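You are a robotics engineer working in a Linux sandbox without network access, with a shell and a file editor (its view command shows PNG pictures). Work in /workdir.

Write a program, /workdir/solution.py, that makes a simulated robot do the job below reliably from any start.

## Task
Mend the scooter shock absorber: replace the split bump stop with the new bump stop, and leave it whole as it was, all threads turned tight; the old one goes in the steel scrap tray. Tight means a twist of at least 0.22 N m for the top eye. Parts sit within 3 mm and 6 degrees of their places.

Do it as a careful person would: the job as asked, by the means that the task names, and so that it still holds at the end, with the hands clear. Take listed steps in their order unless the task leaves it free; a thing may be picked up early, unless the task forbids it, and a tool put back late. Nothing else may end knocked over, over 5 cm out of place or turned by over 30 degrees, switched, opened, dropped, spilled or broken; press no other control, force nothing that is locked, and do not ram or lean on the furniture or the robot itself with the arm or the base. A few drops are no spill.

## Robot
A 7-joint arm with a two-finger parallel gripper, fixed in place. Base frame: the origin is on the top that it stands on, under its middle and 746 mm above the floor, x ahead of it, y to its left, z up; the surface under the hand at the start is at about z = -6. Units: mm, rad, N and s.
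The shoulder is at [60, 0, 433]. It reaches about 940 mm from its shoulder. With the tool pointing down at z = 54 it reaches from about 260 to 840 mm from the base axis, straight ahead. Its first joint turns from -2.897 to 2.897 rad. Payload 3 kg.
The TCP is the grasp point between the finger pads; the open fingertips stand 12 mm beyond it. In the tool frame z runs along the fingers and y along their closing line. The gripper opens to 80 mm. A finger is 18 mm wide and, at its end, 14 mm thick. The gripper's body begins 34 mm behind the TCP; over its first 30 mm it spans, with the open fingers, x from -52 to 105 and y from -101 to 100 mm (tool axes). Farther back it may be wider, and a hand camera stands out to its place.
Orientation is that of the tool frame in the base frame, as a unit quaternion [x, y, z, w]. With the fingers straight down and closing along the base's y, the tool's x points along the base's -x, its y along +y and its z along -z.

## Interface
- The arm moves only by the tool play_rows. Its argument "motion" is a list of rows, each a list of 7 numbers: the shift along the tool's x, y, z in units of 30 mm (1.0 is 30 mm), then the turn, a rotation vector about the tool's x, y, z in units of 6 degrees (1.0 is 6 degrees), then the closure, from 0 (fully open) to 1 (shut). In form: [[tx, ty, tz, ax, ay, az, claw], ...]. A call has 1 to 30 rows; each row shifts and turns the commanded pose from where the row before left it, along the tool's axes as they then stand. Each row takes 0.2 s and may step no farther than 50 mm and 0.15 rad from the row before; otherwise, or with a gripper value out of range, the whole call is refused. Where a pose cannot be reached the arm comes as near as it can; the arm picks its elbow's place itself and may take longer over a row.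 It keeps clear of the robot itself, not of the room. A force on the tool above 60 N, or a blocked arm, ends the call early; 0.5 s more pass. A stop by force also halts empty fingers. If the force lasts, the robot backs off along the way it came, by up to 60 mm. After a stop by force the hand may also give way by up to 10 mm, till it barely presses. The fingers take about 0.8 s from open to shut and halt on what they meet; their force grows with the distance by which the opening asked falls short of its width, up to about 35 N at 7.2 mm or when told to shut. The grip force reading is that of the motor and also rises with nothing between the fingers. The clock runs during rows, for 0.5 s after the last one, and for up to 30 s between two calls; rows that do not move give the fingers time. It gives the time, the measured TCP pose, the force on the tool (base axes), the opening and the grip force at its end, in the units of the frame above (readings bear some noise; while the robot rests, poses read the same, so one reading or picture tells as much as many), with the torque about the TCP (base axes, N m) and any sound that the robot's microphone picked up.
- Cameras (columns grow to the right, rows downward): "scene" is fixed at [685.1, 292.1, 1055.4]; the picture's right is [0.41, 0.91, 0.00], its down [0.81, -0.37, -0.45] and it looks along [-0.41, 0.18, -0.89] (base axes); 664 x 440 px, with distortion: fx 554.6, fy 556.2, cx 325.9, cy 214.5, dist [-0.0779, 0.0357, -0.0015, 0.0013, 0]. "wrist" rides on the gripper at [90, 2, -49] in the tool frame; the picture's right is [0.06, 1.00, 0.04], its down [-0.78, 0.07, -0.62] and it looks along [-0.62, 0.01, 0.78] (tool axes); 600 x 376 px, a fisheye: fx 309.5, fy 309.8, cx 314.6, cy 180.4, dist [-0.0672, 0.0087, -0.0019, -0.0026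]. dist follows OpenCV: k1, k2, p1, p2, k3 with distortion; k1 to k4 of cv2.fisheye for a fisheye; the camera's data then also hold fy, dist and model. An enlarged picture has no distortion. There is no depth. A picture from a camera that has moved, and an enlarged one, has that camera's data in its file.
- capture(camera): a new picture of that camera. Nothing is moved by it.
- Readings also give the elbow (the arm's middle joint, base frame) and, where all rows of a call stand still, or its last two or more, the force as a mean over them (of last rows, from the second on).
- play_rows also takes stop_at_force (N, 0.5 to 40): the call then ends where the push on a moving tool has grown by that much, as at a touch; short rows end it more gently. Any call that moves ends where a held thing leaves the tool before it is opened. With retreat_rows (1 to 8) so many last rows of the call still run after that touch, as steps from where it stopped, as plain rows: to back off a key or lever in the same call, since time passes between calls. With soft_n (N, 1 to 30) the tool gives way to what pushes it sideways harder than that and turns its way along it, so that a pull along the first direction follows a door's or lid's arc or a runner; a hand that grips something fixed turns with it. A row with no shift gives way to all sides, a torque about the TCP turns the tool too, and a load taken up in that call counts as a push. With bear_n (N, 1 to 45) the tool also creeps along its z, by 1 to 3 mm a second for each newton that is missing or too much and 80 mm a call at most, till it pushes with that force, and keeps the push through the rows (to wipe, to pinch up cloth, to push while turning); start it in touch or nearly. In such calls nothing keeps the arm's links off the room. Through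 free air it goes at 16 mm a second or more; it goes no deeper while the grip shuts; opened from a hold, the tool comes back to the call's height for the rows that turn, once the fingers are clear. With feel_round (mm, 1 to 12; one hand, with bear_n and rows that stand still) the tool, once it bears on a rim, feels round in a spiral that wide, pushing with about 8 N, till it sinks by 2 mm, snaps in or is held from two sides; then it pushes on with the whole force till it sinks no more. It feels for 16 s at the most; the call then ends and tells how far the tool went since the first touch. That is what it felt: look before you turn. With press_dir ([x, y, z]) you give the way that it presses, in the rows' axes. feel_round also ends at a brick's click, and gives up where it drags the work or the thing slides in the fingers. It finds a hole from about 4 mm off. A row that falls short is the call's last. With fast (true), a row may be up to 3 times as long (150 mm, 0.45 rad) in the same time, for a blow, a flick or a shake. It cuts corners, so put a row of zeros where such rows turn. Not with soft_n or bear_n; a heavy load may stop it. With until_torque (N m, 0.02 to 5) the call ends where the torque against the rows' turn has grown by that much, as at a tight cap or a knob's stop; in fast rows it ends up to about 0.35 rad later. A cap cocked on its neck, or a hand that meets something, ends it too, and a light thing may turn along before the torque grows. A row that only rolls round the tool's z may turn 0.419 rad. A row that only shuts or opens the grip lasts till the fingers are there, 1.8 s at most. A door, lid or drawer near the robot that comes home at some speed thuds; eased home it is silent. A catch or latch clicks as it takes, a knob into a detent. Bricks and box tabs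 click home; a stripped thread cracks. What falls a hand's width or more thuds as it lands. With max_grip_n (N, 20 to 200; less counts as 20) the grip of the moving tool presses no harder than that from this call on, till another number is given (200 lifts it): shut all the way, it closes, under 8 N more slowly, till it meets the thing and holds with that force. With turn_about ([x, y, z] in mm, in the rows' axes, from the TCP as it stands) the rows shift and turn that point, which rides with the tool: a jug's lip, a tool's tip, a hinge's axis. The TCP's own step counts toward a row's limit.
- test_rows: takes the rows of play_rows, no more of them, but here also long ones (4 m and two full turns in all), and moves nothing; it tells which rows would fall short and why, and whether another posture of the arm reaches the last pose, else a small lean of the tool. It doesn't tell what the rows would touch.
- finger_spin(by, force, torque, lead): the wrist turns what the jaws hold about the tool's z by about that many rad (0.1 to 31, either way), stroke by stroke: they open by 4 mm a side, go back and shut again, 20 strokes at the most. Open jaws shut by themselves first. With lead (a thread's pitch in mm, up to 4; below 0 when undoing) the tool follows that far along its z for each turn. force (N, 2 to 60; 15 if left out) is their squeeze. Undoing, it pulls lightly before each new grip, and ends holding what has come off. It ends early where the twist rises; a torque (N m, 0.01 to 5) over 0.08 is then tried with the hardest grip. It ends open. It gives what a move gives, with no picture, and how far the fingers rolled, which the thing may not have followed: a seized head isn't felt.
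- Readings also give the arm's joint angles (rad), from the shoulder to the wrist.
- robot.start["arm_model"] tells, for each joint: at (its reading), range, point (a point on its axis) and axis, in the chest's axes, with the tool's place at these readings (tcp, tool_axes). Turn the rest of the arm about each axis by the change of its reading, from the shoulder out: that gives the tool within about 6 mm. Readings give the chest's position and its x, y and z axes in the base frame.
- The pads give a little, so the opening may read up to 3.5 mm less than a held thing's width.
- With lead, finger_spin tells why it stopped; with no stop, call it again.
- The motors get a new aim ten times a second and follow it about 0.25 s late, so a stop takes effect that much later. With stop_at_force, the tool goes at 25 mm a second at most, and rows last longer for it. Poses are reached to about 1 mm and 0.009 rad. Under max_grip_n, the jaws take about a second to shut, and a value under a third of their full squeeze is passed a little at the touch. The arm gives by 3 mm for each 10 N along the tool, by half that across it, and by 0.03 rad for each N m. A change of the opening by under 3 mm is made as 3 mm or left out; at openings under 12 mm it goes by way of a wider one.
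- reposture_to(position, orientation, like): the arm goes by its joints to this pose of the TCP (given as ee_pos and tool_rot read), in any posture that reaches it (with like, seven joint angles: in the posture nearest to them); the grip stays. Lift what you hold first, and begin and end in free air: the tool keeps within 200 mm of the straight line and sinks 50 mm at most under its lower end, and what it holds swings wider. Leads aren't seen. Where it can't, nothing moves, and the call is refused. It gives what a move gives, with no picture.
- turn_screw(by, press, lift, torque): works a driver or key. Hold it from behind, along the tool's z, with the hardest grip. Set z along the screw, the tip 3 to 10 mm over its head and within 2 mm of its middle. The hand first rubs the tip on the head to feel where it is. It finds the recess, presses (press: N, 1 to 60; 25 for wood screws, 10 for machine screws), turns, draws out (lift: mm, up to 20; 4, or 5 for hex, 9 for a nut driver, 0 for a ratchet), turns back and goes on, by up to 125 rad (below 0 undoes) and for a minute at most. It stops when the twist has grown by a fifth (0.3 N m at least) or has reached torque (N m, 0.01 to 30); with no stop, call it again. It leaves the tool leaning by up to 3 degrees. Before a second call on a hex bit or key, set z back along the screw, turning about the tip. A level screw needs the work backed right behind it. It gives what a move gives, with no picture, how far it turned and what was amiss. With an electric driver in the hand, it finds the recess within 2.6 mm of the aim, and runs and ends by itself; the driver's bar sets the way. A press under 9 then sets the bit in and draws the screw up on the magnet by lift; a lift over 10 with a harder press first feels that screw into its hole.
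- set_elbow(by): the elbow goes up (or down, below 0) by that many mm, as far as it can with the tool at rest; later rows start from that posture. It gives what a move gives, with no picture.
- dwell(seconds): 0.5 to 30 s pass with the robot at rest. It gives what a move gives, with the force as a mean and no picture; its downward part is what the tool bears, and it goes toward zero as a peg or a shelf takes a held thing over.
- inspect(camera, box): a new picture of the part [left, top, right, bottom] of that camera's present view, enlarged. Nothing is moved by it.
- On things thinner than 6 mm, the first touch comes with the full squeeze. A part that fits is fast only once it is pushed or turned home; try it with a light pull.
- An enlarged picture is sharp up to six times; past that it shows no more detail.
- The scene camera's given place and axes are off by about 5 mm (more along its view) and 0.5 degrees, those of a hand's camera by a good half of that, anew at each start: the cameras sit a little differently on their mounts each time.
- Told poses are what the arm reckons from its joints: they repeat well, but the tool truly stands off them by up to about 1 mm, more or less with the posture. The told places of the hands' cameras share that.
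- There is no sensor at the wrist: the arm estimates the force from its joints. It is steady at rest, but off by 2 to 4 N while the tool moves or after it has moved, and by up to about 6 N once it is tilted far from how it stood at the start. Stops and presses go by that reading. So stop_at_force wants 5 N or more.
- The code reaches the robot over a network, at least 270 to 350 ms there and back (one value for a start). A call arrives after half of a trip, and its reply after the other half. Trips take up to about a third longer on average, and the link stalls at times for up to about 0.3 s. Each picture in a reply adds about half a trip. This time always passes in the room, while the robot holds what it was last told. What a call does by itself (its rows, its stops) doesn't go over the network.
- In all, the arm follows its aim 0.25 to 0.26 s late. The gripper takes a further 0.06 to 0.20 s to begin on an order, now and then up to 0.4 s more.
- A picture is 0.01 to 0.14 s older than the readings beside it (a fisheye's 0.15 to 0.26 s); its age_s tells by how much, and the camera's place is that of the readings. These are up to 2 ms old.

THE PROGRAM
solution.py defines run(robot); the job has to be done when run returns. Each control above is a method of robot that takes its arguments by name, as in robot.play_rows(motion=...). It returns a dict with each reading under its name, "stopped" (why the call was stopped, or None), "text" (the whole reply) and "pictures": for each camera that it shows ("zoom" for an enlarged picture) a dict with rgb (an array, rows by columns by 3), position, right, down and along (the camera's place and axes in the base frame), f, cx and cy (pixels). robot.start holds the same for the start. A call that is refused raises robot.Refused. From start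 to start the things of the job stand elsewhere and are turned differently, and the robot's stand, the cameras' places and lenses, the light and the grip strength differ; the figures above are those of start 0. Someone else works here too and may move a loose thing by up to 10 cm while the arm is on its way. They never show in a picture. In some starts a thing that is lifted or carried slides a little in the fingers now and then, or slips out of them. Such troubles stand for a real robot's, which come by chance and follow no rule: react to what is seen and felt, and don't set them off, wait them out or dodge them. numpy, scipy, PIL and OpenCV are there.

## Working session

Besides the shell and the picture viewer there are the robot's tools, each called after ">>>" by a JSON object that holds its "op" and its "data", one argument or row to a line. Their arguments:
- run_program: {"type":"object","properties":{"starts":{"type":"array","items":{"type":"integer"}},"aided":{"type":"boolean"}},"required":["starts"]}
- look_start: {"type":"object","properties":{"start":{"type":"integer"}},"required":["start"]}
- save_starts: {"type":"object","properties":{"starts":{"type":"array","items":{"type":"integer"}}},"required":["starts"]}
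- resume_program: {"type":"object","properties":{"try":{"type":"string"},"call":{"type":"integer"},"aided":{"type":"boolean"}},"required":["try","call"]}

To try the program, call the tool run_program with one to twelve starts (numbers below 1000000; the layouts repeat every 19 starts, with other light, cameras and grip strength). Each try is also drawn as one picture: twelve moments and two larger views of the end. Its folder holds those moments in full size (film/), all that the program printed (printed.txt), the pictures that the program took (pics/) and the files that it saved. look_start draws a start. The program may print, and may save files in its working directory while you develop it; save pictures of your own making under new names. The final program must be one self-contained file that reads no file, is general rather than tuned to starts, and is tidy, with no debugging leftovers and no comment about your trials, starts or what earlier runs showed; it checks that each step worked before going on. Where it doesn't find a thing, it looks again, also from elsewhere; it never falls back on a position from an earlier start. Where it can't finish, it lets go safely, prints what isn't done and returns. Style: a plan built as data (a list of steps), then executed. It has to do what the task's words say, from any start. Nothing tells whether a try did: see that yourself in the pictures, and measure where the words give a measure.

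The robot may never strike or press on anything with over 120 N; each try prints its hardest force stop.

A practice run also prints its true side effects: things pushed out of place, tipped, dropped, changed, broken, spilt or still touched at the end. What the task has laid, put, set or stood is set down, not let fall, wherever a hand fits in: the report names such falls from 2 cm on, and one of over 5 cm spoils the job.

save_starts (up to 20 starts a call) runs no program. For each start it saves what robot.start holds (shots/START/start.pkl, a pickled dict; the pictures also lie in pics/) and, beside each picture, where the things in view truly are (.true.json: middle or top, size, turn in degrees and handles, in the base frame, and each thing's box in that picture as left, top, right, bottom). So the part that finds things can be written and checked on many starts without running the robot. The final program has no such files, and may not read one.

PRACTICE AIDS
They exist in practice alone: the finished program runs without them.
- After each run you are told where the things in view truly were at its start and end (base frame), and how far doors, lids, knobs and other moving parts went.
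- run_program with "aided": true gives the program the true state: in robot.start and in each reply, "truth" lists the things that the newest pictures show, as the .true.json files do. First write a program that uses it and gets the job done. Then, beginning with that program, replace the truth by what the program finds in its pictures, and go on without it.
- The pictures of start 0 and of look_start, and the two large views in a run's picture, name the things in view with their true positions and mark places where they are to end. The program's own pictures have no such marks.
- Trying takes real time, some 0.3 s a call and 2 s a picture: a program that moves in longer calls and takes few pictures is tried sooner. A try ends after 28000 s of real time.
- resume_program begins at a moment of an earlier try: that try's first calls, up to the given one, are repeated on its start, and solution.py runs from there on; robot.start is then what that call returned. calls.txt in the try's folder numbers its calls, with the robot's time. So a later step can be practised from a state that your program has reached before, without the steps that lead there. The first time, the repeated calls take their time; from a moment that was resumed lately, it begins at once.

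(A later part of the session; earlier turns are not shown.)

```bash
cd /workdir && cat src/things.py src/bench.py
```

```text
@dataclass(frozen=True, eq=False)
class Thing:
    """A loose thing at its nominal size, with its foot at the origin."""

    name: str
    colour: tuple
    solids: list
    height: float
    width: float = 0.0
    waist: float = 0.0          # the height at which it is gripped
    seat: float = 0.0           # the height of its foot in the absorber
    squeeze: float = 30.0
    reversible: bool = True     # alike at both ends
    other_rests: tuple = ()     # turns that lay it on its other faces
    slack: float = 1.0          # how roughly its shape is known


ON_SIDE = turn(LEFT * np.pi / 2)
ON_FACE = turn(AHEAD * np.pi / 2)
STOP_SOLIDS = [Solid(12.2, 1.0, 16.8, bore=5.6, sunk=0.2)]

EYE = Thing("top eye", YELLOW,
            [Solid(12.4, 0.0, 14.7, sides=6), Solid(14.95, -9.1, 9.1).moved(UP * 31.7, ON_FACE),
             Solid(8.3, -10.0, 10.0, flanks=False).moved(UP * 31.7, ON_FACE)],
            47.0, width=20.0, waist=31.7, seat=157.0, squeeze=200.0, reversible=False,
            other_rests=(turn(AHEAD * 1.62), turn(LEFT * 1.44)))
PLATE = Thing("top plate", GREY, [Solid(24.0, 0.0, 8.4), Solid(5.5, -0.1, 11.3, flanks=False)],
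              11.5, width=48.0, waist=4.5, seat=145.5, reversible=False,
              other_rests=(ON_SIDE, turn(LEFT * np.pi)))
SPRING = Thing("coil spring", RED, [Solid(22.0, 0.0, 76.0, bore=17.0)],
               76.0, width=44.0, waist=62.0, seat=69.5, other_rests=(ON_SIDE,))
SLEEVE = Thing("dust sleeve", GREY, [Solid(16.0, 0.3, 67.5, bore=13.0, sunk=0.6)],
               68.0, width=32.0, waist=56.0, seat=69.5, squeeze=20.0, other_rests=(ON_SIDE,))
RING = Thing("steel stop ring", GREY, [Solid(12.2, 0.3, 9.5, bore=5.6, sunk=0.8)],
             10.0, width=24.0, waist=5.0, seat=123.0, other_rests=(ON_SIDE,))
OLD_STOP = Thing("split bump stop", BROWN, STOP_SOLIDS,
                 18.0, width=24.0, waist=13.0, seat=105.0, squeeze=20.0, other_rests=(ON_SIDE,))
NEW_STOP = Thing("new bump stop", YELLOW, STOP_SOLIDS,
                 18.0, width=24.0, waist=13.0, seat=105.0, squeeze=20.0, other_rests=(ON_SIDE,))
TRAY = Thing("scrap tray", GREY, [block(112.0, 86.0, 0.0, 23.0, flare=1.1, flanks=False)], 23.0, slack=2.5)
STACK = (OLD_STOP, RING, SLEEVE, SPRING, PLATE, EYE)

ROD_TIP = 172.8
PITCH = 1.3
BASE_SOLIDS = [block(79.9, 70.1, 1.9, 4.5, flanks=False), block(124.1, 23.9, 1.6, 1.9, flanks=False)]
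STRUT_SOLIDS = [block(125.0, 24.0, 0.0, 8.0), block(80.0, 70.0, 0.0, 7.0), block(46.0, 48.0, 0.0, 45.0),
                Solid(26.0, 45.0, 60.0), Solid(22.5, 60.0, 69.5), Solid(11.8, 69.5, 105.0)]
ROD_SOLIDS = [Solid(5.2, 105.0, ROD_TIP, sides=12)]
TRAY_WALLS = [wall for side in (-1, 1) for wall in (block(128.0, 10.0, 0.0, 24.0, at=LEFT * 45.0 * side),
                                                    block(10.0, 100.0, 0.0, 24.0, at=AHEAD * 59.0 * side))]
LEAFLET_SLOPE = 0.95
LEAFLET_SOLIDS = [block(480.0, 360.0, -120.0, 0.0, at=LEFT * 180.0)]
STAND = Body([block(420.0, 400.0, -20.0, 105.0)], [-50.0, 0.0, 0.0])


@cache
def finger_solids(opening):
    return [solid for side in (-LEFT, LEFT) for solid in (
        block(18.0, 14.0, -8.0, FINGERTIP, at=side * (opening / 2 + 7.0)),
        block(22.0, 26.0, -PALM, -8.0, at=side * (opening / 2 + 15.0)))]


def hand_solids(lens):
    """The gripper's body, its camera and the wrist, in the tool's axes."""
    return [block(34.0, 202.0, -70.0, -PALM), block(52.0, 202.0, -105.0, -70.0),
            block(28.0, 34.0, -82.0, -44.0, at=-AHEAD * 38.0),
            block(40.0, 32.0, -20.0, 20.0, at=lens + [7.0, 0.0, -10.0]),
            block(80.0, 24.0, -88.0, -68.0, at=AHEAD * 55.0),
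            Solid(52.0, -160.0, -105.0, sides=8), Solid(125.0, -290.0, -160.0, sides=8)]


CELL = 4.0
YAWS = np.arange(24) * np.pi / 12


def level_grid(middle, reach):
    steps = np.arange(-reach, reach + 1.0, CELL)
    return middle + steps[:, None, None] * AHEAD + steps[:, None] * LEFT


def spot_absorber(views):
    """Where the views show a blue base under a red spring under a golden eye, or None."""
    cells = level_grid(np.zeros(3), 900.0).reshape(-1, 3)
    ring = heading(YAWS[::2])
    marks = ((BLUE, ring * 30.0), (RED, np.vstack([ring * 17.0 + UP * z for z in (60.0, 85.0, 110.0)])),
             (YELLOW, np.vstack([ring * 7.0 + UP * z for z in (170.0, 185.0)])))
    cells = cells[np.any([view.read(view.coloured(YELLOW), cells + UP * 180.0) == 1 for view in views], axis=0)]
    score = np.zeros(len(cells))
    for view in views:
        shares = [np.mean(view.read(view.coloured(colour), cells[:, None] + points) == 1, axis=1)
                  for colour, points in marks]
        score += np.cbrt(np.prod(shares, axis=0))
    return cells[score > 0.9 * score.max()].mean(axis=0) if np.any(score > 0.35) else None


def measure_absorber(pictures, rough):
    """Fits the whole absorber to pictures from all round it; returns its base, its eye and the camera's mount."""
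    views = [View(picture) for picture in pictures]
    column = [Body([Solid(28.0, 45.0, 160.0)], rough.pos, rough.rot, rough.scale)]
    base = triangulate(views, [rough], 14.0, column)
    eye = triangulate(views, [Body(EYE.solids, base.place(UP * EYE.seat * size), turn(UP * yaw), base.scale * size)
                              for yaw in YAWS / 2 for size in (0.96, 1.0, 1.04)], 16.0)
    whole = Body(BASE_SOLIDS, at_height(eye.pos, base.pos[2]), base.rot, (eye.pos[2] - base.pos[2]) / EYE.seat)
    eye, mount = Body(EYE.solids, eye.pos, eye.rot, whole.scale), np.zeros(6)
    spread = [3.0, 3.0, 6.0, 0.002, 0.002, 0.03, 0.03, 3.0, 3.0, 4.0, 0.005, 0.005, 0.005]
    for slack in (2.5, 1.0):
        on_top = eye.moved(-whole.pos).moved(rot=whole.rot.T)
        solids = (BASE_SOLIDS + [PLATE.solids[0].moved(UP * PLATE.seat)]
                  + [solid.moved(UP * on_top.pos[2] / whole.scale, on_top.rot) for solid in EYE.solids])
        column = [Body([Solid(25.0, 45.0, 60.0), Solid(22.0, 60.0, PLATE.seat)], whole.pos, whole.rot, whole.scale)]
        whole, change = snap(views, Body(solids, whole.pos, whole.rot, whole.scale), spread, slack, screens=column)
        mount += change
        views = [View(picture, mount) for picture in pictures]
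        eye, _ = snap(views, Body(EYE.solids, whole.place(UP * EYE.seat), eye.rot, whole.scale), [0, 0, 1, 0, 0, 0.1])
    if np.mean([support(view, eye) for view in views]) < 0.6:
        raise Failed("the absorber could not be measured")
    return Body(BASE_SOLIDS, whole.pos, whole.rot, whole.scale), eye, mount


class Bench:
    """What is known of the table and of the things on it."""

    def __init__(self, base, eye, views):
        self.base, self.level, self.scale = base, base.pos[2], base.scale
        self.tip = base.place(UP * ROD_TIP)
        self.strut = Body(STRUT_SOLIDS, base.pos, base.rot, base.scale)
        self.rod = Body(ROD_SOLIDS, base.pos, base.rot, base.scale)
        self.things = {part: self.seated(part) for part in STACK} | {EYE: eye}
        self.cells = level_grid(base.pos, 560.0)
        self.free = np.any([view.read(view.bare, self.cells) == 1 for view in views], axis=0)
        self.table = ndimage.binary_fill_holes(ndimage.binary_closing(self.free, iterations=15))
        self.leaflet = self.find_leaflet(views)

    def find_leaflet(self, views):
        """The sloping board: paper with bare table before it and at its ends."""
        paper = np.any([view.read(view.coloured(GREY) & (view.lab[..., 0] > np.median(view.lab[view.bare, 0])),
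                                  self.cells) == 1 for view in views], axis=0) & ~self.free
        found = []
        for yaw in np.radians(np.arange(0.0, 360.0, 2.0)):
            along, back, _ = np.moveaxis(level_grid(np.zeros(3), 300.0) @ turn(UP * yaw), -1, 0)
            along, behind = np.abs(along), (back > 0) & (back < 60)
            zones = ((paper, behind & (along < 205)), (self.free, behind & (along > 225) & (along < 270)),
                     (self.free, (back <= 0) & (back > -30) & (along < 205)))
            face, ends, front = (cv2.filter2D(np.float32(mask), -1, zone / zone.sum(), borderType=cv2.BORDER_CONSTANT)
                                 for mask, zone in zones)
            score = face * front * np.abs(ends) ** 0.08
            found.append((score.max(), yaw, score.argmax()))
        score, yaw, cell = max(found)
        if score < 0.4:
            raise Failed("the leaflet was not seen")
        return Body(LEAFLET_SOLIDS, self.cells.reshape(-1, 3)[cell], turn(UP * yaw) @ turn(AHEAD * LEAFLET_SLOPE))

    def seated(self, part):
        return Body(part.solids, self.base.place(UP * part.seat), self.base.rot, self.scale)

    def on_rod(self, body):
        return apart(body.middle, self.tip) < 15.0 and body.bottom > self.level + 50.0

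    def is_seated(self, part):
        body = self.things[part]
        return self.on_rod(body) and body.axis[2] > 0.996 and body.pos[2] < self.seated(part).pos[2] + 2.2

    def in_tray(self, part):
        return self.things[TRAY].depth(self.things[part].middle) > 0.0

    def summit(self):
        return max([self.tip[2]] + [body.top for body in self.things.values()])

    def obstacles(self, but=None, absorber=True):
        bodies = [Body(TRAY_WALLS, body.pos, body.rot, body.scale) if thing is TRAY else body
                  for thing, body in self.things.items() if thing is not but and (absorber or not self.on_rod(body))]
        return bodies + [self.leaflet, STAND] + [self.strut, self.rod] * absorber

    def rests(self, thing, point):
        """The ways in which a thing can lie on the table at a point."""
        bodies = []
        for rest in (np.eye(3), *thing.other_rests):
            all_round = thing not in (EYE, TRAY) and abs(rest[2, 2]) > 0.9
            for yaw in YAWS[:1] if all_round else YAWS / 2 if thing.reversible else YAWS:
                body = Body(thing.solids, point, turn(UP * yaw) @ rest, 1.0 if thing is TRAY else self.scale)
                sunk = body.pos[2] if rest[2, 2] > 0.9 else body.bottom
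                bodies.append(body.moved(at_height(point - body.middle, self.level - sunk)))
        return bodies

    def strangers(self, view, thing, hand):
        """Where a wide view shows something unknown that could be the thing, the likeliest first."""
        known = view.covered(self.obstacles(but=thing) + [hand])
        shown = view.coloured(thing.colour) & ~view.bare & ~ndimage.binary_dilation(known, iterations=2)
        size = 110.0 if thing is TRAY else np.sqrt(thing.width * max(thing.width, thing.height))
        patches = view.read(shown, self.cells + UP * min(size, thing.height) / 2) == 1
        patches = ndimage.binary_fill_holes(patches & self.table)
        share = ndimage.gaussian_filter(np.float32(patches), 0.4 * size / CELL)
        peaks = (share == ndimage.maximum_filter(share, 9)) & (share > 0.25)
        return self.cells[peaks][np.argsort(-share[peaks])]

    def parking_spots(self, shoulder):
        """Free spots within easy reach, the nearest to the absorber first."""
        good = (ndimage.distance_transform_edt(self.free) * CELL > 55.0) & (apart(self.cells, self.tip) > 145.0)
        good &= ndimage.distance_transform_edt(self.table) * CELL > 75.0
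        good &= np.abs(apart(self.cells, shoulder) - 530.0) < 190.0
        spots = self.cells[good]
        for thing, body in self.things.items():
            spots = spots[apart(spots, body.middle) > {TRAY: 125.0, NEW_STOP: 125.0}.get(thing, 92.0)]
        while len(spots):
            spot = spots[apart(spots, self.tip).argmin()]
            spots = spots[apart(spots, spot) > 40.0]
            yield spot
```

```bash
cd /workdir && cat src/mechanic.py
```

```text
LOOKOUT_Z = 400.0
LOOKOUT_LEAN = 0.5
LEANS = (0.0, -0.2, -0.4, 0.25, 0.5, 0.7, 0.8, np.pi / 2)


class Mechanic:
    """The steps of the job. Each looks how things stand first, so that it can be repeated after a mishap."""

    def __init__(self, robot):
        self.robot, self.arm = robot, Arm(robot)
        self.first_view, self.first_pose = View(robot.start["pictures"]["wrist"]), (self.arm.pos, self.arm.rot)
        self.hand_solids = hand_solids((self.first_view.position - self.arm.pos) @ self.arm.rot)
        self.mount = np.zeros(6)
        self.bench = None
        self.part = self.held = None    # the part in the fingers, and its body in the tool's axes
        self.free_run = None            # how far the eye turns on its thread, at least, before it is tight

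    # Looking

    def capture(self, camera="wrist"):
        return self.robot.capture(camera=camera)["pictures"][camera]

    def enlarge(self, point, radius):
        """An enlarged picture of what lies round a point, from the wrist camera."""
        view, (pos, rot) = self.first_view, self.first_pose
        point = pos + rot @ self.arm.rot.T @ (point - self.arm.pos)
        half = np.clip(radius * view.density(point), 45, view.size[1] // 2 - 1)
        middle = np.clip(view.project(point), half, view.size - half)
        box = np.r_[middle - half, middle + half].astype(int).tolist()
        return self.robot.inspect(camera="wrist", box=box)["pictures"]["zoom"]

    def view_of(self, body, margin):
        radius = np.linalg.norm(body.hull - body.middle, axis=1).max() + margin
        return View(self.enlarge(body.middle, radius), self.mount)

    def hand(self, pos, rot, opening):
        return Body(finger_solids(round(opening)) + self.hand_solids, pos, rot)

    def fingers(self):
        return Body(finger_solids(round(self.arm.width)), self.arm.pos, self.arm.rot)

    def lookouts(self, middle):
        """Takes the camera from one high place over the table to the next."""
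        yaw = self.arm.rest_yaw(middle)
        for outward, aside, twist in ((150.0, 0.0, 0.0), (-60.0, -100.0, 0.0), (0.0, 0.0, -1.5)):
            pos = at_height(middle + turn(UP * yaw) @ [-outward, -aside, 0.0], LOOKOUT_Z)
            above = at_height(self.arm.aim_pos, max(LOOKOUT_Z, self.arm.aim_pos[2]))
            if self.arm.move((above, self.arm.aim_rot), (pos, hand_rot(yaw + twist, LOOKOUT_LEAN)), rest=2):
                raise Failed("the way to a lookout was blocked")
            yield self.capture()

    def find_on_table(self, thing, point):
        guesses = self.bench.rests(thing, point)
        spread = [5.0, 5.0, 0.0, 0.0, 0.0, 0.2, 0.03 * (thing is TRAY)]
        return recognise(self.view_of(guesses[0], 25.0), guesses, 20.0, spread, thing.colour,
                         screens=[self.fingers()], slack=thing.slack)

    def find_on_rod(self, part):
        bench, seated = self.bench, self.bench.seated(part)
        rots = [turn(UP * yaw) for yaw in YAWS / 2] if part is EYE else [np.eye(3)]
        rots += [turn(LEFT * np.pi)] * (part is PLATE)
        lifts = np.arange(0.0, bench.tip[2] - seated.pos[2], 8.0 if part is EYE else 3.0)
        guesses = [seated.moved(UP * lift, rot, seated.middle) for lift in lifts for rot in rots]
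        return recognise(self.view_of(seated.moved(UP * 8.0), 18.0), guesses, 4.0, [0.5, 0.5, 4.0, 0.02, 0.02, 0.2],
                         part.colour, screens=[bench.rod, self.fingers()])

    def find_in_hand(self):
        """Measures how the part lies in the fingers, in which it may have slid."""
        pos, rot = self.arm.pos, self.arm.rot
        expected = self.held.moved(pos, rot)
        waist = expected.place(UP * self.part.waist)
        guesses = [expected.moved(rot=turn(rot[:, 1] * tilt), about=waist) for tilt in np.arange(-8, 9) * 0.06]
        body = recognise(self.view_of(expected, 14.0), guesses, 9.0, [3.0, 0.4, 3.0, 0.01, 0.15, 0.01],
                         self.part.colour, rot, [self.fingers()])
        if body is None:
            raise Failed(f"the {self.part.name} was not made out in the fingers")
        self.held = body.moved(-pos).moved(rot=rot.T)

    def take_stock(self, *wanted):
        """Looks over the table for missing things, and whether the others still lie where they were."""
        bench = self.bench
        unsure = {thing: body.middle for thing, body in bench.things.items() if not bench.on_rod(body)}
        unsure |= {thing: None for thing in wanted if thing not in bench.things}
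        for picture in self.lookouts(bench.tip):
            view = View(picture, self.mount)
            for thing, last in list(unsure.items()):
                for point in [last] * (last is not None) + list(bench.strangers(view, thing, self.fingers())[:3]):
                    body = self.find_on_table(thing, point) if view.shows(view.project(point), 10.0) else None
                    if body is not None:
                        bench.things[thing] = body
                        del unsure[thing]
                        break
            if not unsure:
                break
        for thing in wanted:
            if thing not in bench.things:
                raise Failed(f"the {thing.name} was not found")

    def check_rod(self, part):
        """Looks whether, and how, a part sits on the rod."""
        bench = self.bench
        bench.things.pop(part, None)
        above = at_height(bench.tip, max(bench.tip[2] + 10.0, bench.seated(part).top) + 32.0)
        self.go(above, hand_rot(self.arm.rest_yaw(above)))
        body = self.find_on_rod(part)
        if body is not None:
            bench.things[part] = body
        return body is not None

    def check_table(self, thing, rot):
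        """Looks from close above whether a thing lies where it should, and notes how it lies."""
        expected = self.bench.things[thing]
        self.go(at_height(expected.middle, expected.top + (70.0 if thing is TRAY else 45.0)), rot)
        body = self.find_on_table(thing, expected.middle)
        if body is None:
            del self.bench.things[thing]
            self.take_stock(thing)
            return False
        self.bench.things[thing] = body
        return np.linalg.norm(body.middle - expected.middle) < 8.0

    # Moving

    def route(self, pos, rot):
        """A way to a pose: up, across with the fingers down and clear of all that stands, and down."""
        start, start_rot = self.arm.aim_pos, self.arm.aim_rot
        if apart(start, pos) < 25.0 and np.linalg.norm(rotvec(rot @ start_rot.T)) < 0.35:
            return [(at_height(pos if pos[2] < start[2] else start, max(pos[2], start[2])), rot), (pos, rot)]
        rots = [start_rot, hand_rot(hand_yaw(start_rot)), hand_rot(hand_yaw(rot)), rot]
        load = [self.hand(np.zeros(3), np.eye(3), 0.0)] + [self.held] * self.arm.holding
        hang = -min(body.moved(rot=each).bottom for body in load for each in rots)
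        z = max(self.bench.summit() + hang + 14.0, pos[2])
        ends = [at_height(start, max(z, start[2]))] * 2 + [at_height(pos, z)] * 2
        return [*zip(ends, rots), (pos, rot)]

    def go(self, pos, rot):
        if self.arm.move(*self.route(pos, rot), speed=28.0 if self.arm.holding else 35.0, rest=2):
            raise Failed("the hand met something on its way")

    def choose(self, options, obstacles):
        """The best of the (cost, position, rotation, opening) options that the hand has room and reach for."""
        arm, bench, queue = self.arm, self.bench, []
        now = arm.twist(arm.aim_pos, hand_yaw(arm.aim_rot))
        for i, (cost, pos, rot, _) in enumerate(options):
            twist = arm.twist(pos, hand_yaw(rot))
            if abs(twist - arm.MID_TWIST) < 2.7:
                heapq.heappush(queue, (cost + 2.0 * abs(twist) + abs(twist - now), i, False))
        while queue:
            cost, i, has_room = heapq.heappop(queue)
            _, pos, rot, opening = options[i]
            if has_room:
                if arm.reaches(*self.route(pos, rot)):
                    return pos, rot, opening
                continue
            hand = self.hand(pos, rot, opening)
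            if hand.bottom > bench.level + 1.0 and hand.gap(bench.rod) > 1.0:
                room = min(hand.gap(body) for body in obstacles)
                if room > -3.0:
                    heapq.heappush(queue, (cost + max(0.0, 14.0 - room) ** 2 / 4, i, True))
        raise Failed("the hand has no room or no reach there")

    # Handling

    def grips(self, part, body):
        """The ways to take a part, with the jaws closing level and across its axis."""
        bench, options = self.bench, []
        standing = abs(body.axis[2]) > 0.75
        along = bearing(body.rot[:, 0] if standing else body.axis)
        yaws = YAWS + self.arm.rest_yaw(body.pos) if standing and part is not EYE else (along, along + np.pi)
        ends = [body]
        if part.reversible and not standing:
            ends.append(body.moved(rot=turn(body.rot[:, 1] * np.pi), about=body.place(UP * part.height / 2)))
        height, waist = part.height * bench.scale, part.waist * bench.scale
        highest = height - waist + FINGERTIP - min(0.45 * height, 9.0)
        under_palm = bench.tip[2] + 2.5 - PALM - bench.seated(part).pos[2] - waist
        for end, yaw, lean, spare in product(ends, yaws, LEANS, (20.0, 7.0)):
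            rot, pos = hand_rot(yaw, lean), end.place(UP * part.waist)
            righted = abs(lean_for(end.axis @ rot))
            floor = end.bottom if end.axis[2] > 0.75 and part is not OLD_STOP else bench.level
            rise = max(0.0, floor + 2.0 + FINGERTIP * np.cos(lean) + 9.0 * abs(np.sin(lean)) - pos[2])
            if righted < 0.6:
                rise = max(rise, min(under_palm, highest))
            cost = 25.0 * (lean ** 2 + min(righted, 1.9) ** 2) + 100.0 * (righted > 1.9) - spare
            opening = min(np.ptp(body.hull @ rot[:, 1]) + spare, FULL_OPENING)
            options.append((cost, pos + UP * rise, rot, opening))
        return options

    def shut_on(self, part):
        """Shuts the jaws; the hard grip on the eye comes in two stages, so as not to strike it."""
        if part is EYE and self.bench.on_rod(self.bench.things[EYE]):
            self.arm.jaws(part.width * self.bench.scale + 4.0)
        self.arm.jaws(0.0, max_grip_n=part.squeeze)
        if self.arm.width < 0.6 * part.width * self.bench.scale:
            raise Failed(f"the jaws missed the {part.name}")
        self.arm.holding = True

    def take(self, part):
        """Takes hold of a part that has just been seen on the rod, or that lies on the table."""
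        arm, bench = self.arm, self.bench
        on_rod = seen = bench.on_rod(bench.things[part])
        for _ in range(5):
            body = bench.things[part]
            pos, rot, arm.opening = self.choose(self.grips(part, body), bench.obstacles(part, absorber=not on_rod))
            if seen:
                break
            seen = self.check_table(part, rot)
        else:
            raise Failed(f"the {part.name} does not stay where it is")
        self.go(at_height(pos, max(bench.tip[2] * on_rod, body.top) + 24.0), rot)
        arm.close_in(pos + UP * 4.0, rot)
        arm.shift(-UP * 4.0, stop_at_force=10)
        self.shut_on(part)
        held = body.moved(-arm.pos).moved(rot=arm.rot.T)
        if part.reversible and held.place(UP * part.height / 2) @ held.axis > 0:
            held = held.moved(rot=turn(held.rot[:, 1] * np.pi), about=held.place(UP * part.height / 2))
        self.part, self.held = part, held.moved(-LEFT * held.middle[1])

    def lift(self):
        """Lifts the held part off the rod or the table."""
        body = self.bench.things.pop(self.part)
        rise = self.bench.tip[2] + 8.0 - body.bottom if self.bench.on_rod(body) else 15.0
        if self.arm.shift(UP * rise, speed=5.0, stop_at_force=25):
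            raise Failed(f"the {self.part.name} does not come free")

    def pose_over(self, point, yaw, lean=None):
        """The hand's pose that stands the held part on a point; one held by its foot goes upside down."""
        if lean is None:
            lean = lean_for(self.held.axis)
            lean = lean if abs(lean) < 1.9 else wrap(lean + np.pi)
        rot = hand_rot(yaw, lean)
        body = self.held.moved(rot=rot)
        return point - at_height(body.pos if body.axis[2] > 0.99 else body.middle, body.bottom), rot

    def set_down(self, pos, rot):
        """Lowers the held part until it touches, lets go and rises."""
        arm = self.arm
        self.go(pos + UP * 10.0, rot)
        if not arm.sink(pos[2] - 9.0, 5, speed=2.0):
            raise Failed(f"the {self.part.name} found nothing to stand on")
        self.let_go()

    def let_go(self):
        arm = self.arm
        body = self.bench.things[self.part] = self.held.moved(arm.pos, arm.rot)
        arm.jaws(arm.width + 16.0)
        arm.move((at_height(arm.aim_pos, max(body.top + 24.0, arm.aim_pos[2])), arm.aim_rot), speed=10.0)

    def park(self):
        """Stands the held part on a free spot of the table."""
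        arm, bench = self.arm, self.bench
        options = []
        for spot, yaw in product(islice(bench.parking_spots(arm.shoulder), 5), YAWS):
            pos, rot = self.pose_over(spot + UP * 4.0, yaw)
            options.append((0.3 * apart(spot, bench.tip), pos, rot, arm.width + 20.0))
        pos, rot, _ = self.choose(options, bench.obstacles())
        spot = at_height(self.held.moved(pos, rot).middle, bench.level)
        self.go(pos + UP * 25.0, rot)
        self.find_in_hand()
        self.set_down(*self.pose_over(spot, hand_yaw(rot)))
        self.check_table(self.part, rot)

    def put_on_rod(self):
        """Lowers the held part over the rod, to its seat or as far as the hand can follow it."""
        arm, bench, part = self.arm, self.bench, self.part
        seat = bench.seated(part).pos

        def lowest(yaw):
            pos, rot = self.pose_over(seat, yaw)
            while self.hand(pos, rot, FULL_OPENING).gap(bench.rod) < 1.5:
                pos = pos + UP * 0.5
            return pos, rot

        pos, rot = lowest(0.0)
        options = [(0.0, seat + spin @ (pos - seat), spin @ rot, arm.width + 16.0)
                   for spin in turn(np.outer(YAWS + arm.rest_yaw(seat), UP))]
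        yaw = hand_yaw(self.choose(options, bench.obstacles(absorber=False))[1])
        for _ in range(3):
            self.go(*self.pose_over(bench.tip + UP * 22.0, yaw))
            self.find_in_hand()
            self.go(*self.pose_over(bench.tip + UP * 20.0, yaw))
            arm.close_in(*self.pose_over(bench.tip + UP * 3.0, yaw))
            end, home = lowest(yaw)[0][2], self.pose_over(seat, yaw)[0][2]
            for _ in range(3):
                arm.sink(end if end > home else end - 2.0, 8)
                if arm.pos[2] < end + (9.0 if part is EYE else 2.5):
                    return
                arm.play([arm.STILL] * 3, bear_n=8, feel_round=3, press_dir=(-arm.aim_rot[2]).tolist())
        raise Failed(f"the {part.name} does not go onto the rod")

    # Screwing

    def wind(self, angle, **options):
        """Turns the held eye, stroke by stroke, clockwise if the angle is positive; returns how far it got."""
        arm, tip, way, done = self.arm, self.bench.tip, np.sign(angle), 0.0
        while abs(angle) - done > 0.01:
            twist = arm.twist(tip, hand_yaw(arm.aim_rot))
            stroke = min(way * (twist - arm.MID_TWIST) + np.pi / 2, abs(angle) - done)
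            if stroke < 0.01:
                arm.jaws(2.3 * EYE.width * self.bench.scale)
                arm.roll(-way * np.pi, sink=way * PITCH / 2)
                self.shut_on(EYE)
                continue
            stopped = arm.roll(way * stroke, **options)
            done += abs(twist - arm.twist(tip, hand_yaw(arm.aim_rot)))
            if stopped:
                break
        return done

    def comes_off(self):
        """Pulls lightly on the eye; if it follows, it stays lifted."""
        z = self.arm.pos[2]
        pull = UP * (z + 4.0 - self.arm.aim_pos[2])
        self.arm.shift(pull, rest=2)
        if self.arm.pos[2] > z + 2.0:
            return True
        self.arm.shift(-UP * 4.0)
        return False

    def unscrew(self, sure=0.0):
        """Undoes the held eye, which stays on its thread for the angle `sure`, until it comes off."""
        arm = self.arm
        turned = self.wind(-0.3, spin=0.06)
        turned += self.wind(min(turned - sure, 0.0))
        while turned < 20 * np.pi:
            stroke = wrap(arm.MID_TWIST + np.pi / 2 - arm.twist(self.bench.tip, hand_yaw(arm.aim_rot)), 1.6, np.pi)
            self.wind(-stroke)
            if self.comes_off():
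                self.free_run = turned if self.free_run is None else self.free_run
                return
            turned += stroke
        raise Failed("the top eye does not come off")

    def screw_home(self):
        """Runs the held eye down its thread and turns it tight; returns the whole angle."""
        arm = self.arm
        turned = self.wind(max(self.free_run - 0.6, 0.0))
        for _ in range(6):
            turned += self.wind(4 * np.pi, spin=0.05, until_torque=0.5)
            arm.roll(0.03)
            turned += 0.03
            loaded = arm.torque
            arm.jaws(2.3 * EYE.width * self.bench.scale)
            if loaded - arm.torque > 0.36:
                self.free_run = turned
                return
            self.shut_on(EYE)
        raise Failed("the top eye does not get tight")

    # The steps

    def survey(self):
        """Finds the absorber, measures it and the camera's mount, and maps the table round it."""
        arm = self.arm
        middle = spot_absorber([View(picture) for picture in self.robot.start["pictures"].values()])
        if middle is None:
            ahead = arm.shoulder - heading(arm.rest_yaw(arm.pos)) * 400.0
            middle = spot_absorber([View(each) for picture in self.lookouts(ahead)
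                                    for each in (picture, self.capture("scene"))])
        wide = [] if middle is None else list(self.lookouts(middle))
        middle = spot_absorber([View(picture) for picture in wide]) if wide else None
        if middle is None:
            raise Failed("the shock absorber was not found")
        yaw, pictures, rough = arm.rest_yaw(middle), [], None
        for twist, z in ((-1.5, 350.0), (-1.5, 258.0), (0.0, 258.0), (1.55, 258.0), (3.1, 258.0), (1.55, 350.0)):
            arm.move((at_height(middle, z), hand_rot(yaw + twist)), rest=2)
            pictures.append(self.enlarge(at_height(middle, 130.0), 85.0))
            rough = rough or triangulate(
                [View(picture) for picture in wide + pictures],
                [Body(BASE_SOLIDS, middle, turn(UP * angle), size)
                 for angle in np.arange(0.0, np.pi, 0.06) for size in (0.9, 0.95, 1.0, 1.05, 1.1)],
                18.0, [Body([Solid(28.0, 45.0, 200.0)], middle)])
        base, eye, self.mount = measure_absorber(pictures, rough)

        crown = eye.place(UP * EYE.height)
        arm.opening = 0.0
        arm.move((crown + UP * (FINGERTIP + 16.0), hand_rot(wrap(bearing(eye.rot[:, 0]), yaw, np.pi))), speed=20.0)
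        if not arm.sink(crown[2] + FINGERTIP - 14.0, 5, speed=2.0):
            raise Failed("the top of the absorber was not felt")
        error = UP * (arm.pos[2] - FINGERTIP - crown[2])
        arm.shift(UP * 15.0)
        arm.opening = FULL_OPENING
        self.mount[:3] += error @ View(pictures[0]).axes
        self.bench = Bench(base.moved(error), eye.moved(error), [View(picture, self.mount) for picture in wide])

    def find_spares(self):
        self.take_stock(TRAY, NEW_STOP)

    def locate(self, part):
        """Makes sure where a part is; tells whether that is on the rod."""
        bench = self.bench
        if part not in bench.things or bench.on_rod(bench.things[part]):
            if self.check_rod(part):
                return True
            self.take_stock(part)
        return False

    def remove(self, part):
        if self.locate(part):
            self.take(part)
            if part is EYE:
                self.unscrew()
            self.lift()
            self.park()

    def scrap(self, part):
        arm, bench = self.arm, self.bench
        self.locate(part)
        if not bench.in_tray(part):
            self.take(part)
            self.lift()
            seen = False
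            while True:
                tray = bench.things[TRAY]
                options = [(30.0 * lean + 0.3 * abs(along),
                            *self.pose_over(tray.place([along, 0.0, 6.0]), yaw, lean), arm.width + 16.0)
                           for along, lean, yaw in product((0.0, -25.0, 25.0), (0.0, 0.3, 0.6), YAWS[::2])]
                pos, rot, _ = self.choose(options, bench.obstacles(but=TRAY))
                if seen:
                    break
                seen = self.check_table(TRAY, rot)
            self.set_down(pos, rot)
            self.check_table(part, rot)
        if not bench.in_tray(part):
            raise Failed(f"the {part.name} is not in the tray")

    def fit(self, part):
        for _ in range(4):
            if self.locate(part) and (part is EYE or self.bench.is_seated(part)):
                return
            self.take(part)
            self.lift()
            self.put_on_rod()
            self.let_go()
        raise Failed(f"the {part.name} does not sit in its place")

    def tighten(self, part):
        """Screws the eye tight. Where it ends out of line with the lower mount, its thread is started anew."""
        arm, bench = self.arm, self.bench
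        self.fit(part)
        self.take(part)
        for _ in range(3):
            caught_at = hand_yaw(arm.rot)
            self.screw_home()
            arm.shift(UP * 35.0, speed=10.0)
            if not self.check_rod(part) or not bench.is_seated(part):
                raise Failed("the top eye is not screwed home")
            askew = wrap(bearing(bench.things[part].rot[:, 0]) - bearing(bench.base.rot[:, 0]), 0.0, np.pi)
            if abs(askew) < 0.07:
                return
            self.take(part)
            self.unscrew(self.free_run - 0.8)
            arm.move((arm.aim_pos, hand_rot(wrap(caught_at - askew, arm.rest_yaw(bench.tip) + 1.3, np.pi))))
            arm.sink(arm.pos[2] - 8.0, 8, speed=2.0)

    def recover(self):
        """Puts down what the fingers hold and takes the open hand clear."""
        arm = self.arm
        if arm.holding:
            with suppress(Failed, self.robot.Refused):
                if self.held.moved(arm.pos, arm.rot).bottom > self.bench.tip[2]:
                    self.park()
        with suppress(Failed):
            if arm.holding:
                arm.sink(self.bench.level, 6, speed=4.0)
                self.let_go()
        arm.jaws(max(arm.width, 45.0))
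        arm.move((at_height(arm.aim_pos, max(arm.aim_pos[2], 270.0)), arm.aim_rot), speed=20.0)


PLAN = [
    ("survey the absorber and the table", Mechanic.survey),
    ("find the scrap tray and the new bump stop", Mechanic.find_spares),
    ("unscrew the top eye", Mechanic.remove, EYE),
    ("take off the top plate", Mechanic.remove, PLATE),
    ("take off the coil spring", Mechanic.remove, SPRING),
    ("take off the dust sleeve", Mechanic.remove, SLEEVE),
    ("take off the stop ring", Mechanic.remove, RING),
    ("put the split bump stop in the scrap tray", Mechanic.scrap, OLD_STOP),
    ("fit the new bump stop", Mechanic.fit, NEW_STOP),
    ("fit the stop ring", Mechanic.fit, RING),
    ("fit the dust sleeve", Mechanic.fit, SLEEVE),
    ("fit the coil spring", Mechanic.fit, SPRING),
    ("fit the top plate", Mechanic.fit, PLATE),
    ("screw the top eye on tight", Mechanic.tighten, EYE),
]
ATTEMPTS = 4


def run(robot):
    mechanic = Mechanic(robot)
    for done, (title, step, *parts) in enumerate(PLAN):
        for _ in range(ATTEMPTS):
            try:
                step(mechanic, *parts)
                break
            except (Failed, robot.Refused) as trouble:
                print(f"{title}: {trouble}")
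                mechanic.recover()
        else:
            print("Not done:", "; ".join(title for title, *_ in PLAN[done:]))
            return
    print("The shock absorber is mended.")
```

```bash
cd /workdir && cat dev/hooks.py dev/logger.py dev/build.sh dev/show.sh dev/replay.py dev/data.py dev/t6.py; ls runs
```

```text
# ---- dev hooks
import traceback as _tb
_TN = {'scrap tray': 'steel scrap tray'}
_L = [None]; _stat = {}
def _f(a, n=1): return str(np.round(np.asarray(a, float), n).tolist()).replace(', ', ',')
_recognise = recognise
def recognise(view, guesses, radius, spread, colour, frame=np.eye(3), screens=(), slack=1.0):
    b = _recognise(view, guesses, radius, spread, colour, frame, screens, slack)
    _stat['sup'] = None if b is None else (round(support(view, b, screens, 0.5 * slack), 2), round(float(tint(view, b, colour, screens)), 2))
    return b
def _tell(tag, thing, b):
    t = _L[0].fresh.get(_TN.get(thing.name, thing.name))
    ts = 'unseen' if t is None else f"true {_f(t['centre'],0)} yaw {t['yaw']:.0f} tilt {t['tilt']}".replace('.0', '')
    if b is None: _L[0].note(tag, thing.name, 'NONE', ts); return
    c = b.place(UP * thing.height / 2)
    _L[0].note(tag, thing.name, 'err', _f(c - t['centre']) if t else _f(c), f"yaw {np.degrees(bearing(b.rot[:, 0])):.1f} tilt {np.degrees(np.arccos(np.clip(b.axis[2], -1, 1))):.1f}", _stat.get('sup'), ts)
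    _pickle.dump(dict(n=_L[0].n, tag=tag, thing=thing.name, pos=b.pos, rot=b.rot, scale=b.scale), open('fits.pk', 'ab'))
def _wrap(name, after=None, before=None):
    fn = getattr(Mechanic, name)
    def call(self, *a, **k):
        if before: before(self, *a, **k)
        try: r = fn(self, *a, **k)
        except Failed as e:
            if not getattr(e, 'told', 0): _L[0].note('FAILED in', name, e); e.told = 1
            raise
        if after: after(self, r, *a, **k)
        return r
    setattr(Mechanic, name, call)
def _asked(m, tag, thing, extra):
    _pickle.dump(dict(n=_L[0].n + 1, tag=tag, thing=thing.name, extra=extra), open('asks.pk', 'ab'))
_wrap('find_on_table', lambda m, r, th, p: _tell('TABLE', th, r), lambda m, th, p: _asked(m, 'TABLE', th, p))
_wrap('find_on_rod', lambda m, r, th: _tell('ROD' + ('' if r is None else _f(r.pos - m.bench.seated(th).pos)), th, r), lambda m, th: _asked(m, 'ROD', th, None))
def _h0(m): _stat['held'] = m.held; _asked(m, 'HAND', m.part, (m.held.pos, m.held.rot))
_wrap('find_in_hand', lambda m, r: _tell('HAND' + _f(m.held.pos - _stat['held'].pos) + _f(np.degrees(lean_for(m.held.axis) - lean_for(_stat['held'].axis))), m.part, m.held.moved(m.arm.pos, m.arm.rot)), _h0)
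_wrap('choose', lambda m, r, o, ob: _L[0].note('CHOSE', _f(r[0]), 'twist', _f(m.arm.twist(r[0], hand_yaw(r[1])), 2), 'lean', _f(lean_for(r[1][2]), 2), 'open', round(r[2]), 'room', round(min(m.hand(*r[:3]).gap(b) for b in ob))))
for _n in ('take', 'lift', 'park', 'put_on_rod', 'unscrew', 'screw_home', 'take_stock', 'recover', 'let_go'):
    _wrap(_n, None, lambda m, *a, _n=_n, **k: _L[0].note('>', _n, *[getattr(x, 'name', x) for x in a]))
def _plain(b): return (b.pos, b.rot, b.scale)
def _step(title, fn):
    def call(m, *a):
        _L[0].note('STEP', title, 'call', _L[0].n, 'free_run', m.free_run)
        if m.bench:
            B = m.bench
            _pickle.dump(dict(title=title, mount=m.mount, base=_plain(B.base), leaflet=_plain(B.leaflet), free=np.packbits(B.free), table=np.packbits(B.table), things={t.name: _plain(b) for t, b in B.things.items()}, free_run=m.free_run, aim=(m.arm.aim_pos, m.arm.aim_rot, m.arm.opening)), open(f'state{_L[0].n:03d}.pk', 'wb'))
        try: fn(m, *a)
        except Failed as e:
            _L[0].note('STEPFAIL', title, e); raise
        if fn.__name__ == 'survey':
            T = _L[0].truth; B = m.bench
            _L[0].note('SURVEY tip', _f(B.tip), 'level', _f(B.level), 'scale', _f(B.scale, 4), 'yaw', _f(np.degrees(bearing(B.base.rot[:, 0]))), 'tilt', _f(B.base.axis[:2], 4), 'mount', _f(m.mount, 3))
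            if 'top plate' in T:
                tb = T['new bump stop']['foot_top_z'][0]; p = T['top plate']
                _L[0].note('SURVEY err xy', _f((B.tip - p['centre'])[:2]), 'level', _f(B.level - tb), 'plate', _f(B.seated(PLATE).place(UP * 5.75)[2] - np.mean(p['foot_top_z'])), 'yaw', p['yaw'], 'leaflet', _f(B.leaflet.own(np.array(T['leaflet']['centre'])), 0), round(np.degrees(bearing(B.leaflet.rot[:, 0]))) - T['leaflet']['yaw'])
    return call
PLAN = [(t, _step(t, f), *p) for t, f, *p in PLAN]
_run = run
def run(robot):
    _L[0] = Logged(robot)
    _pickle.dump({k: v for k, v in robot.start.items()}, open('start.pk', 'wb'))
    try: _run(_L[0])
    except Exception:
        _L[0].note('CRASH', _tb.format_exc()); print(_tb.format_exc()[-700:])


import pickle as _pickle


class Logged:
    """dev only: wraps the robot, logs calls and keeps pictures with the poses."""
    SKIP = ('time', 'ee_pos', 'tool_rot', 'contact_force', 'ft_torque', 'width', 'grip_force', 'joint angles',
            'elbow', 'chest', 'joints allow', 'taken', 'mean force', 'stops so far')

    def __init__(self, robot):
        self._r = robot; self.start = robot.start; self.Refused = robot.Refused
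        self.n = 0; self.last = robot.start; self.log = open('log.txt', 'w')
        self.truth = {t['name']: t for t in robot.start.get('truth', [])}

    def note(self, *a):
        print('   #', *a, file=self.log, flush=True)

    def __getattr__(self, name):
        def call(**kw):
            r = getattr(self._r, name)(**kw)
            self.n += 1
            extra = ' | '.join(l for l in r['text'].split('\n') if not l.startswith(self.SKIP))
            extra = extra.replace("the force on the tool changed by as much as was asked; the commanded pose now lies on the row's line, as far along as the tool got", 'touch')
            ks = ' '.join(f'{k}={v}' if k != 'motion' else f'[{len(v)}]' for k, v in kw.items())
            if 'ee_pos' in r:
                self.last = r
                R = Rotation.from_quat(r['tool_rot']).as_matrix()
                print(f"{self.n} {'' if name == 'play_rows' else name}{ks} t={r['time']:.0f} p={r['ee_pos']} y={np.degrees(hand_yaw(R)):.1f} tl={np.degrees(np.arccos(min(1,-R[2,2]))):.1f} F={r['contact_force']} Tz={r['ft_torque'][2]} w={r['width']} g={r['grip_force']:.0f} {extra}".replace(', ', ','), file=self.log, flush=True)
            elif name not in ('capture', 'inspect'):
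                print(self.n, name, ks, extra, file=self.log, flush=True)
            if r.get('pictures'):
                self.fresh = {t['name']: t for t in r.get('truth', [])}; self.truth.update(self.fresh)
                for cam, pic in r['pictures'].items():
                    pic = dict(pic, rgb=cv2.imencode('.png', pic['rgb'])[1])
                    print(self.n, 'pic', kw.get('camera'), cam, file=self.log, flush=True)
                    _pickle.dump(dict(pic=pic, camera=kw.get('camera'), kind=cam, truth=r.get('truth'), pos=self.last['ee_pos'], quat=self.last['tool_rot'], width=self.last['width'], q=self.last['joint angles']), open(f'c{self.n:03d}.pkl', 'wb'))
            return r
        return call
#!/bin/bash
# build.sh [dev files...]: solution.py = src + extras
cd /workdir; cat src/arm.py src/vision.py src/things.py src/bench.py src/mechanic.py > solution.py
for f in "$@"; do cat dev/$f.py >> solution.py; done
python3 -c "import solution" ; rm -rf __pycache__; wc -l solution.py
#!/bin/bash
# show.sh RUN PATTERN LINES [nth]: log from nth match on, compact
f=/workdir/runs/$1/log.txt; n=$(grep -n -- "$2" $f | sed -n "${4:-1}p" | cut -d: -f1)
tail -n +$n $f | grep -v " pic \|every row" | sed 's/; the commanded.*//; s/ t=[0-9]*//; s/ g=[0-9]* */ /; s/stop_at_force/saf/; s/stopped in row/@/; s/^   //; s/ Tz=/ T/' | cut -c1-${W:-150} | head -$3
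from data import *
g=lib(*ALL); globals().update({k:v for k,v in g.items() if k[0]!='_' and k!='run'})
np.set_printoptions(precision=1,suppress=True,linewidth=200)
THINGS={t.name:t for t in (*STACK,NEW_STOP,TRAY)}; TN={'scrap tray':'steel scrap tray'}
class Rb: pass
_c={}
def mech(run,n,resurvey=True):
    rb=Rb(); rb.start=pickle.load(open(f'/workdir/runs/{run}/start.pk','rb')); m=Mechanic(rb)
    fs=sorted(glob.glob(f'/workdir/runs/{run}/state*.pk'),key=lambda f:int(re.findall(r'\d+',f)[-1])); fs=[f for f in fs if int(re.findall(r'\d+',f)[-1])<=n] or fs[:1]
    st=pickle.load(open(fs[-1],'rb'))
    if resurvey and run not in _c:
        rs=[rec(run,k) for k in pics(run)[3:9]]
        base,eye,mount=measure_absorber([r['pic'] for r in rs],Body(BASE_SOLIDS,*st['base']))
        z=[float(re.search(r'p=\[.*?,.*?,(.*?)\]',l)[1]) for l in open(f'/workdir/runs/{run}/log.txt') if 'touch' in l and 'p=' in l][0]
        e=UP*(z-FINGERTIP-eye.place(UP*EYE.height)[2]); mount[:3]+=e@View(rs[0]['pic']).axes; _c[run]=(base.moved(e),mount)
    base,m.mount=_c[run] if resurvey else (Body(BASE_SOLIDS,*st['base']),st['mount'])
    B=m.bench=Bench.__new__(Bench); B.base,B.level,B.scale=base,base.pos[2],base.scale; B.tip=base.place(UP*ROD_TIP)
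    B.strut=Body(STRUT_SOLIDS,base.pos,base.rot,base.scale); B.rod=Body(ROD_SOLIDS,base.pos,base.rot,base.scale)
    B.things={THINGS[k]:Body(THINGS[k].solids,*v) for k,v in st['things'].items()}; B.cells=level_grid(base.pos,560.); sh=B.cells.shape[:2]
    B.free,B.table=(np.unpackbits(st[k])[:sh[0]*sh[1]].reshape(sh)>0 for k in('free','table')); B.leaflet=Body(LEAFLET_SOLIDS,*st['leaflet'])
    r=rec(run,n); m.arm.reading=dict(ee_pos=r['pos'],tool_rot=r['quat'],width=r['width']); m.arm.aim_pos,m.arm.aim_rot=m.arm.pos,m.arm.rot; m.enlarge=lambda *a:r['pic']
    return m,r
def ask(run,a):
    m,r=mech(run,a['n']); th=THINGS[a['thing']]; exp=None
    if a['tag']=='TABLE': b=m.find_on_table(th,a['extra'])
    elif a['tag']=='ROD': b=m.find_on_rod(th)
    else:
        m.part,m.held=th,Body(th.solids,*a['extra'],m.bench.scale); exp=m.held.moved(m.arm.pos,m.arm.rot)
        try: m.find_in_hand(); b=m.held.moved(m.arm.pos,m.arm.rot)
        except Failed: b=None
    t=r['T'].get(TN.get(th.name,th.name)); o=dict(run=run,n=a['n'],tag=a['tag'],thing=th.name,b=b,t=t,m=m,r=r,exp=exp,err=None,dt=None)
    if b is not None and t:
        o['err']=(b.place(UP*th.height/2)-t['centre'])@hand_rot(hand_yaw(m.arm.rot)); tl=np.degrees(np.arccos(np.clip(b.axis[2],-1,1)))
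        o['dt']=min(abs(tl-t['tilt']),abs(180-tl-t['tilt']) if th.reversible else 999)
    return o
def draw(o):
    v=View(o['r']['pic'],o['m'].mount); im=o['r']['pic']['rgb'].copy(); scr=[o['m'].fingers()]
    if o['exp'] is not None: im=overlay(g,im,v,[o['exp']],scr,(0,0,255)); im=overlay(g,im,v,scr,(),(255,0,255))
    if o['b'] is not None: im=overlay(g,im,v,[o['b']],scr)
    cv2.putText(im,f"{o['run']} {o['n']} {o['thing']}",(5,22),0,.75,(255,0,0),2); return im
import pickle, re, sys, glob, os
import numpy as np, cv2
sys.path.insert(0,'/workdir/dev')
from sheet import sheet
def lib(*names):
    g={'__name__':'lib'}
    for n in names: exec(compile(open(f'/workdir/src/{n}.py').read(),n+'.py','exec'),g)
    return g
def rec(run,n):
    r=pickle.load(open(f'/workdir/runs/{run}/c{n:03d}.pkl','rb'))
    r['pic']['rgb']=cv2.imdecode(r['pic']['rgb'],1); r['n']=n
    r['T']={t['name']:t for t in (r['truth'] or [])}
    return r
def tagged(run,tag):
    out=[];n=None
    for l in open(f'/workdir/runs/{run}/log.txt'):
        m=re.match(r'(\d+) pic',l)
        if m: n=int(m[1])
        if l.strip()=='# zoom '+tag: out.append(rec(run,n))
    return out
def overlay(g,rgb,view,bodies,screens=(),col=(0,255,0)):
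    im=np.ascontiguousarray(rgb).copy()
    for b in bodies:
        _,px,nm=g['drawn'](view,b,screens)
        for p,n in zip(px,nm):
            t=n[::-1]*[1,-1]*1.5
            if np.abs(p).max()<5000: cv2.line(im,tuple(np.rint((p-t)*16).astype(int).tolist()),tuple(np.rint((p+t)*16).astype(int).tolist()),col,1,cv2.LINE_AA,4)
    return im
RUNS=['008_start0']+[f'011_start{i}' for i in (1,2,6,8,9,14,16,26)]
def pics(run):
    return sorted(int(f[-7:-4]) if f[-8]=='c' else int(f[-8:-4]) for f in glob.glob(f'/workdir/runs/{run}/c*.pkl'))
def stream(run,name):
    out=[]
    with open(f'/workdir/runs/{run}/{name}.pk','rb') as f:
        while True:
            try: out.append(pickle.load(f))
            except EOFError: return out
ALL=('arm','vision','things','bench','mechanic')
def runs(prefix): return sorted(os.path.basename(p) for p in glob.glob(f'/workdir/runs/{prefix}_*'))
from replay import *
ims=[]
for run in runs('012'):
    for a in stream(run,'asks'):
        if a['tag']=='HAND' or (run=='012_start1' and a['n']==291):
            o=ask(run,a)
            if o['b'] is None or o['dt']>4 or np.linalg.norm(o['err'])>3.5: ims.append(draw(o))
    print(run,_c[run][0].pos[2].round(1) if run in (_c:=sys.modules['replay']._c) else '',end='; ')
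print(len(ims)); sheet(ims[:15],'/workdir/dev/a.png',5,0.65)
002_start0
003_start0
004_start0
005_start0
006_start8
008_start0
009_start0
010_start0
011_start1
011_start14
011_start16
011_start2
011_start26
011_start6
011_start8
011_start9
012_start0
012_start1
012_start14
012_start16
012_start2
012_start3
012_start4
012_start8
```

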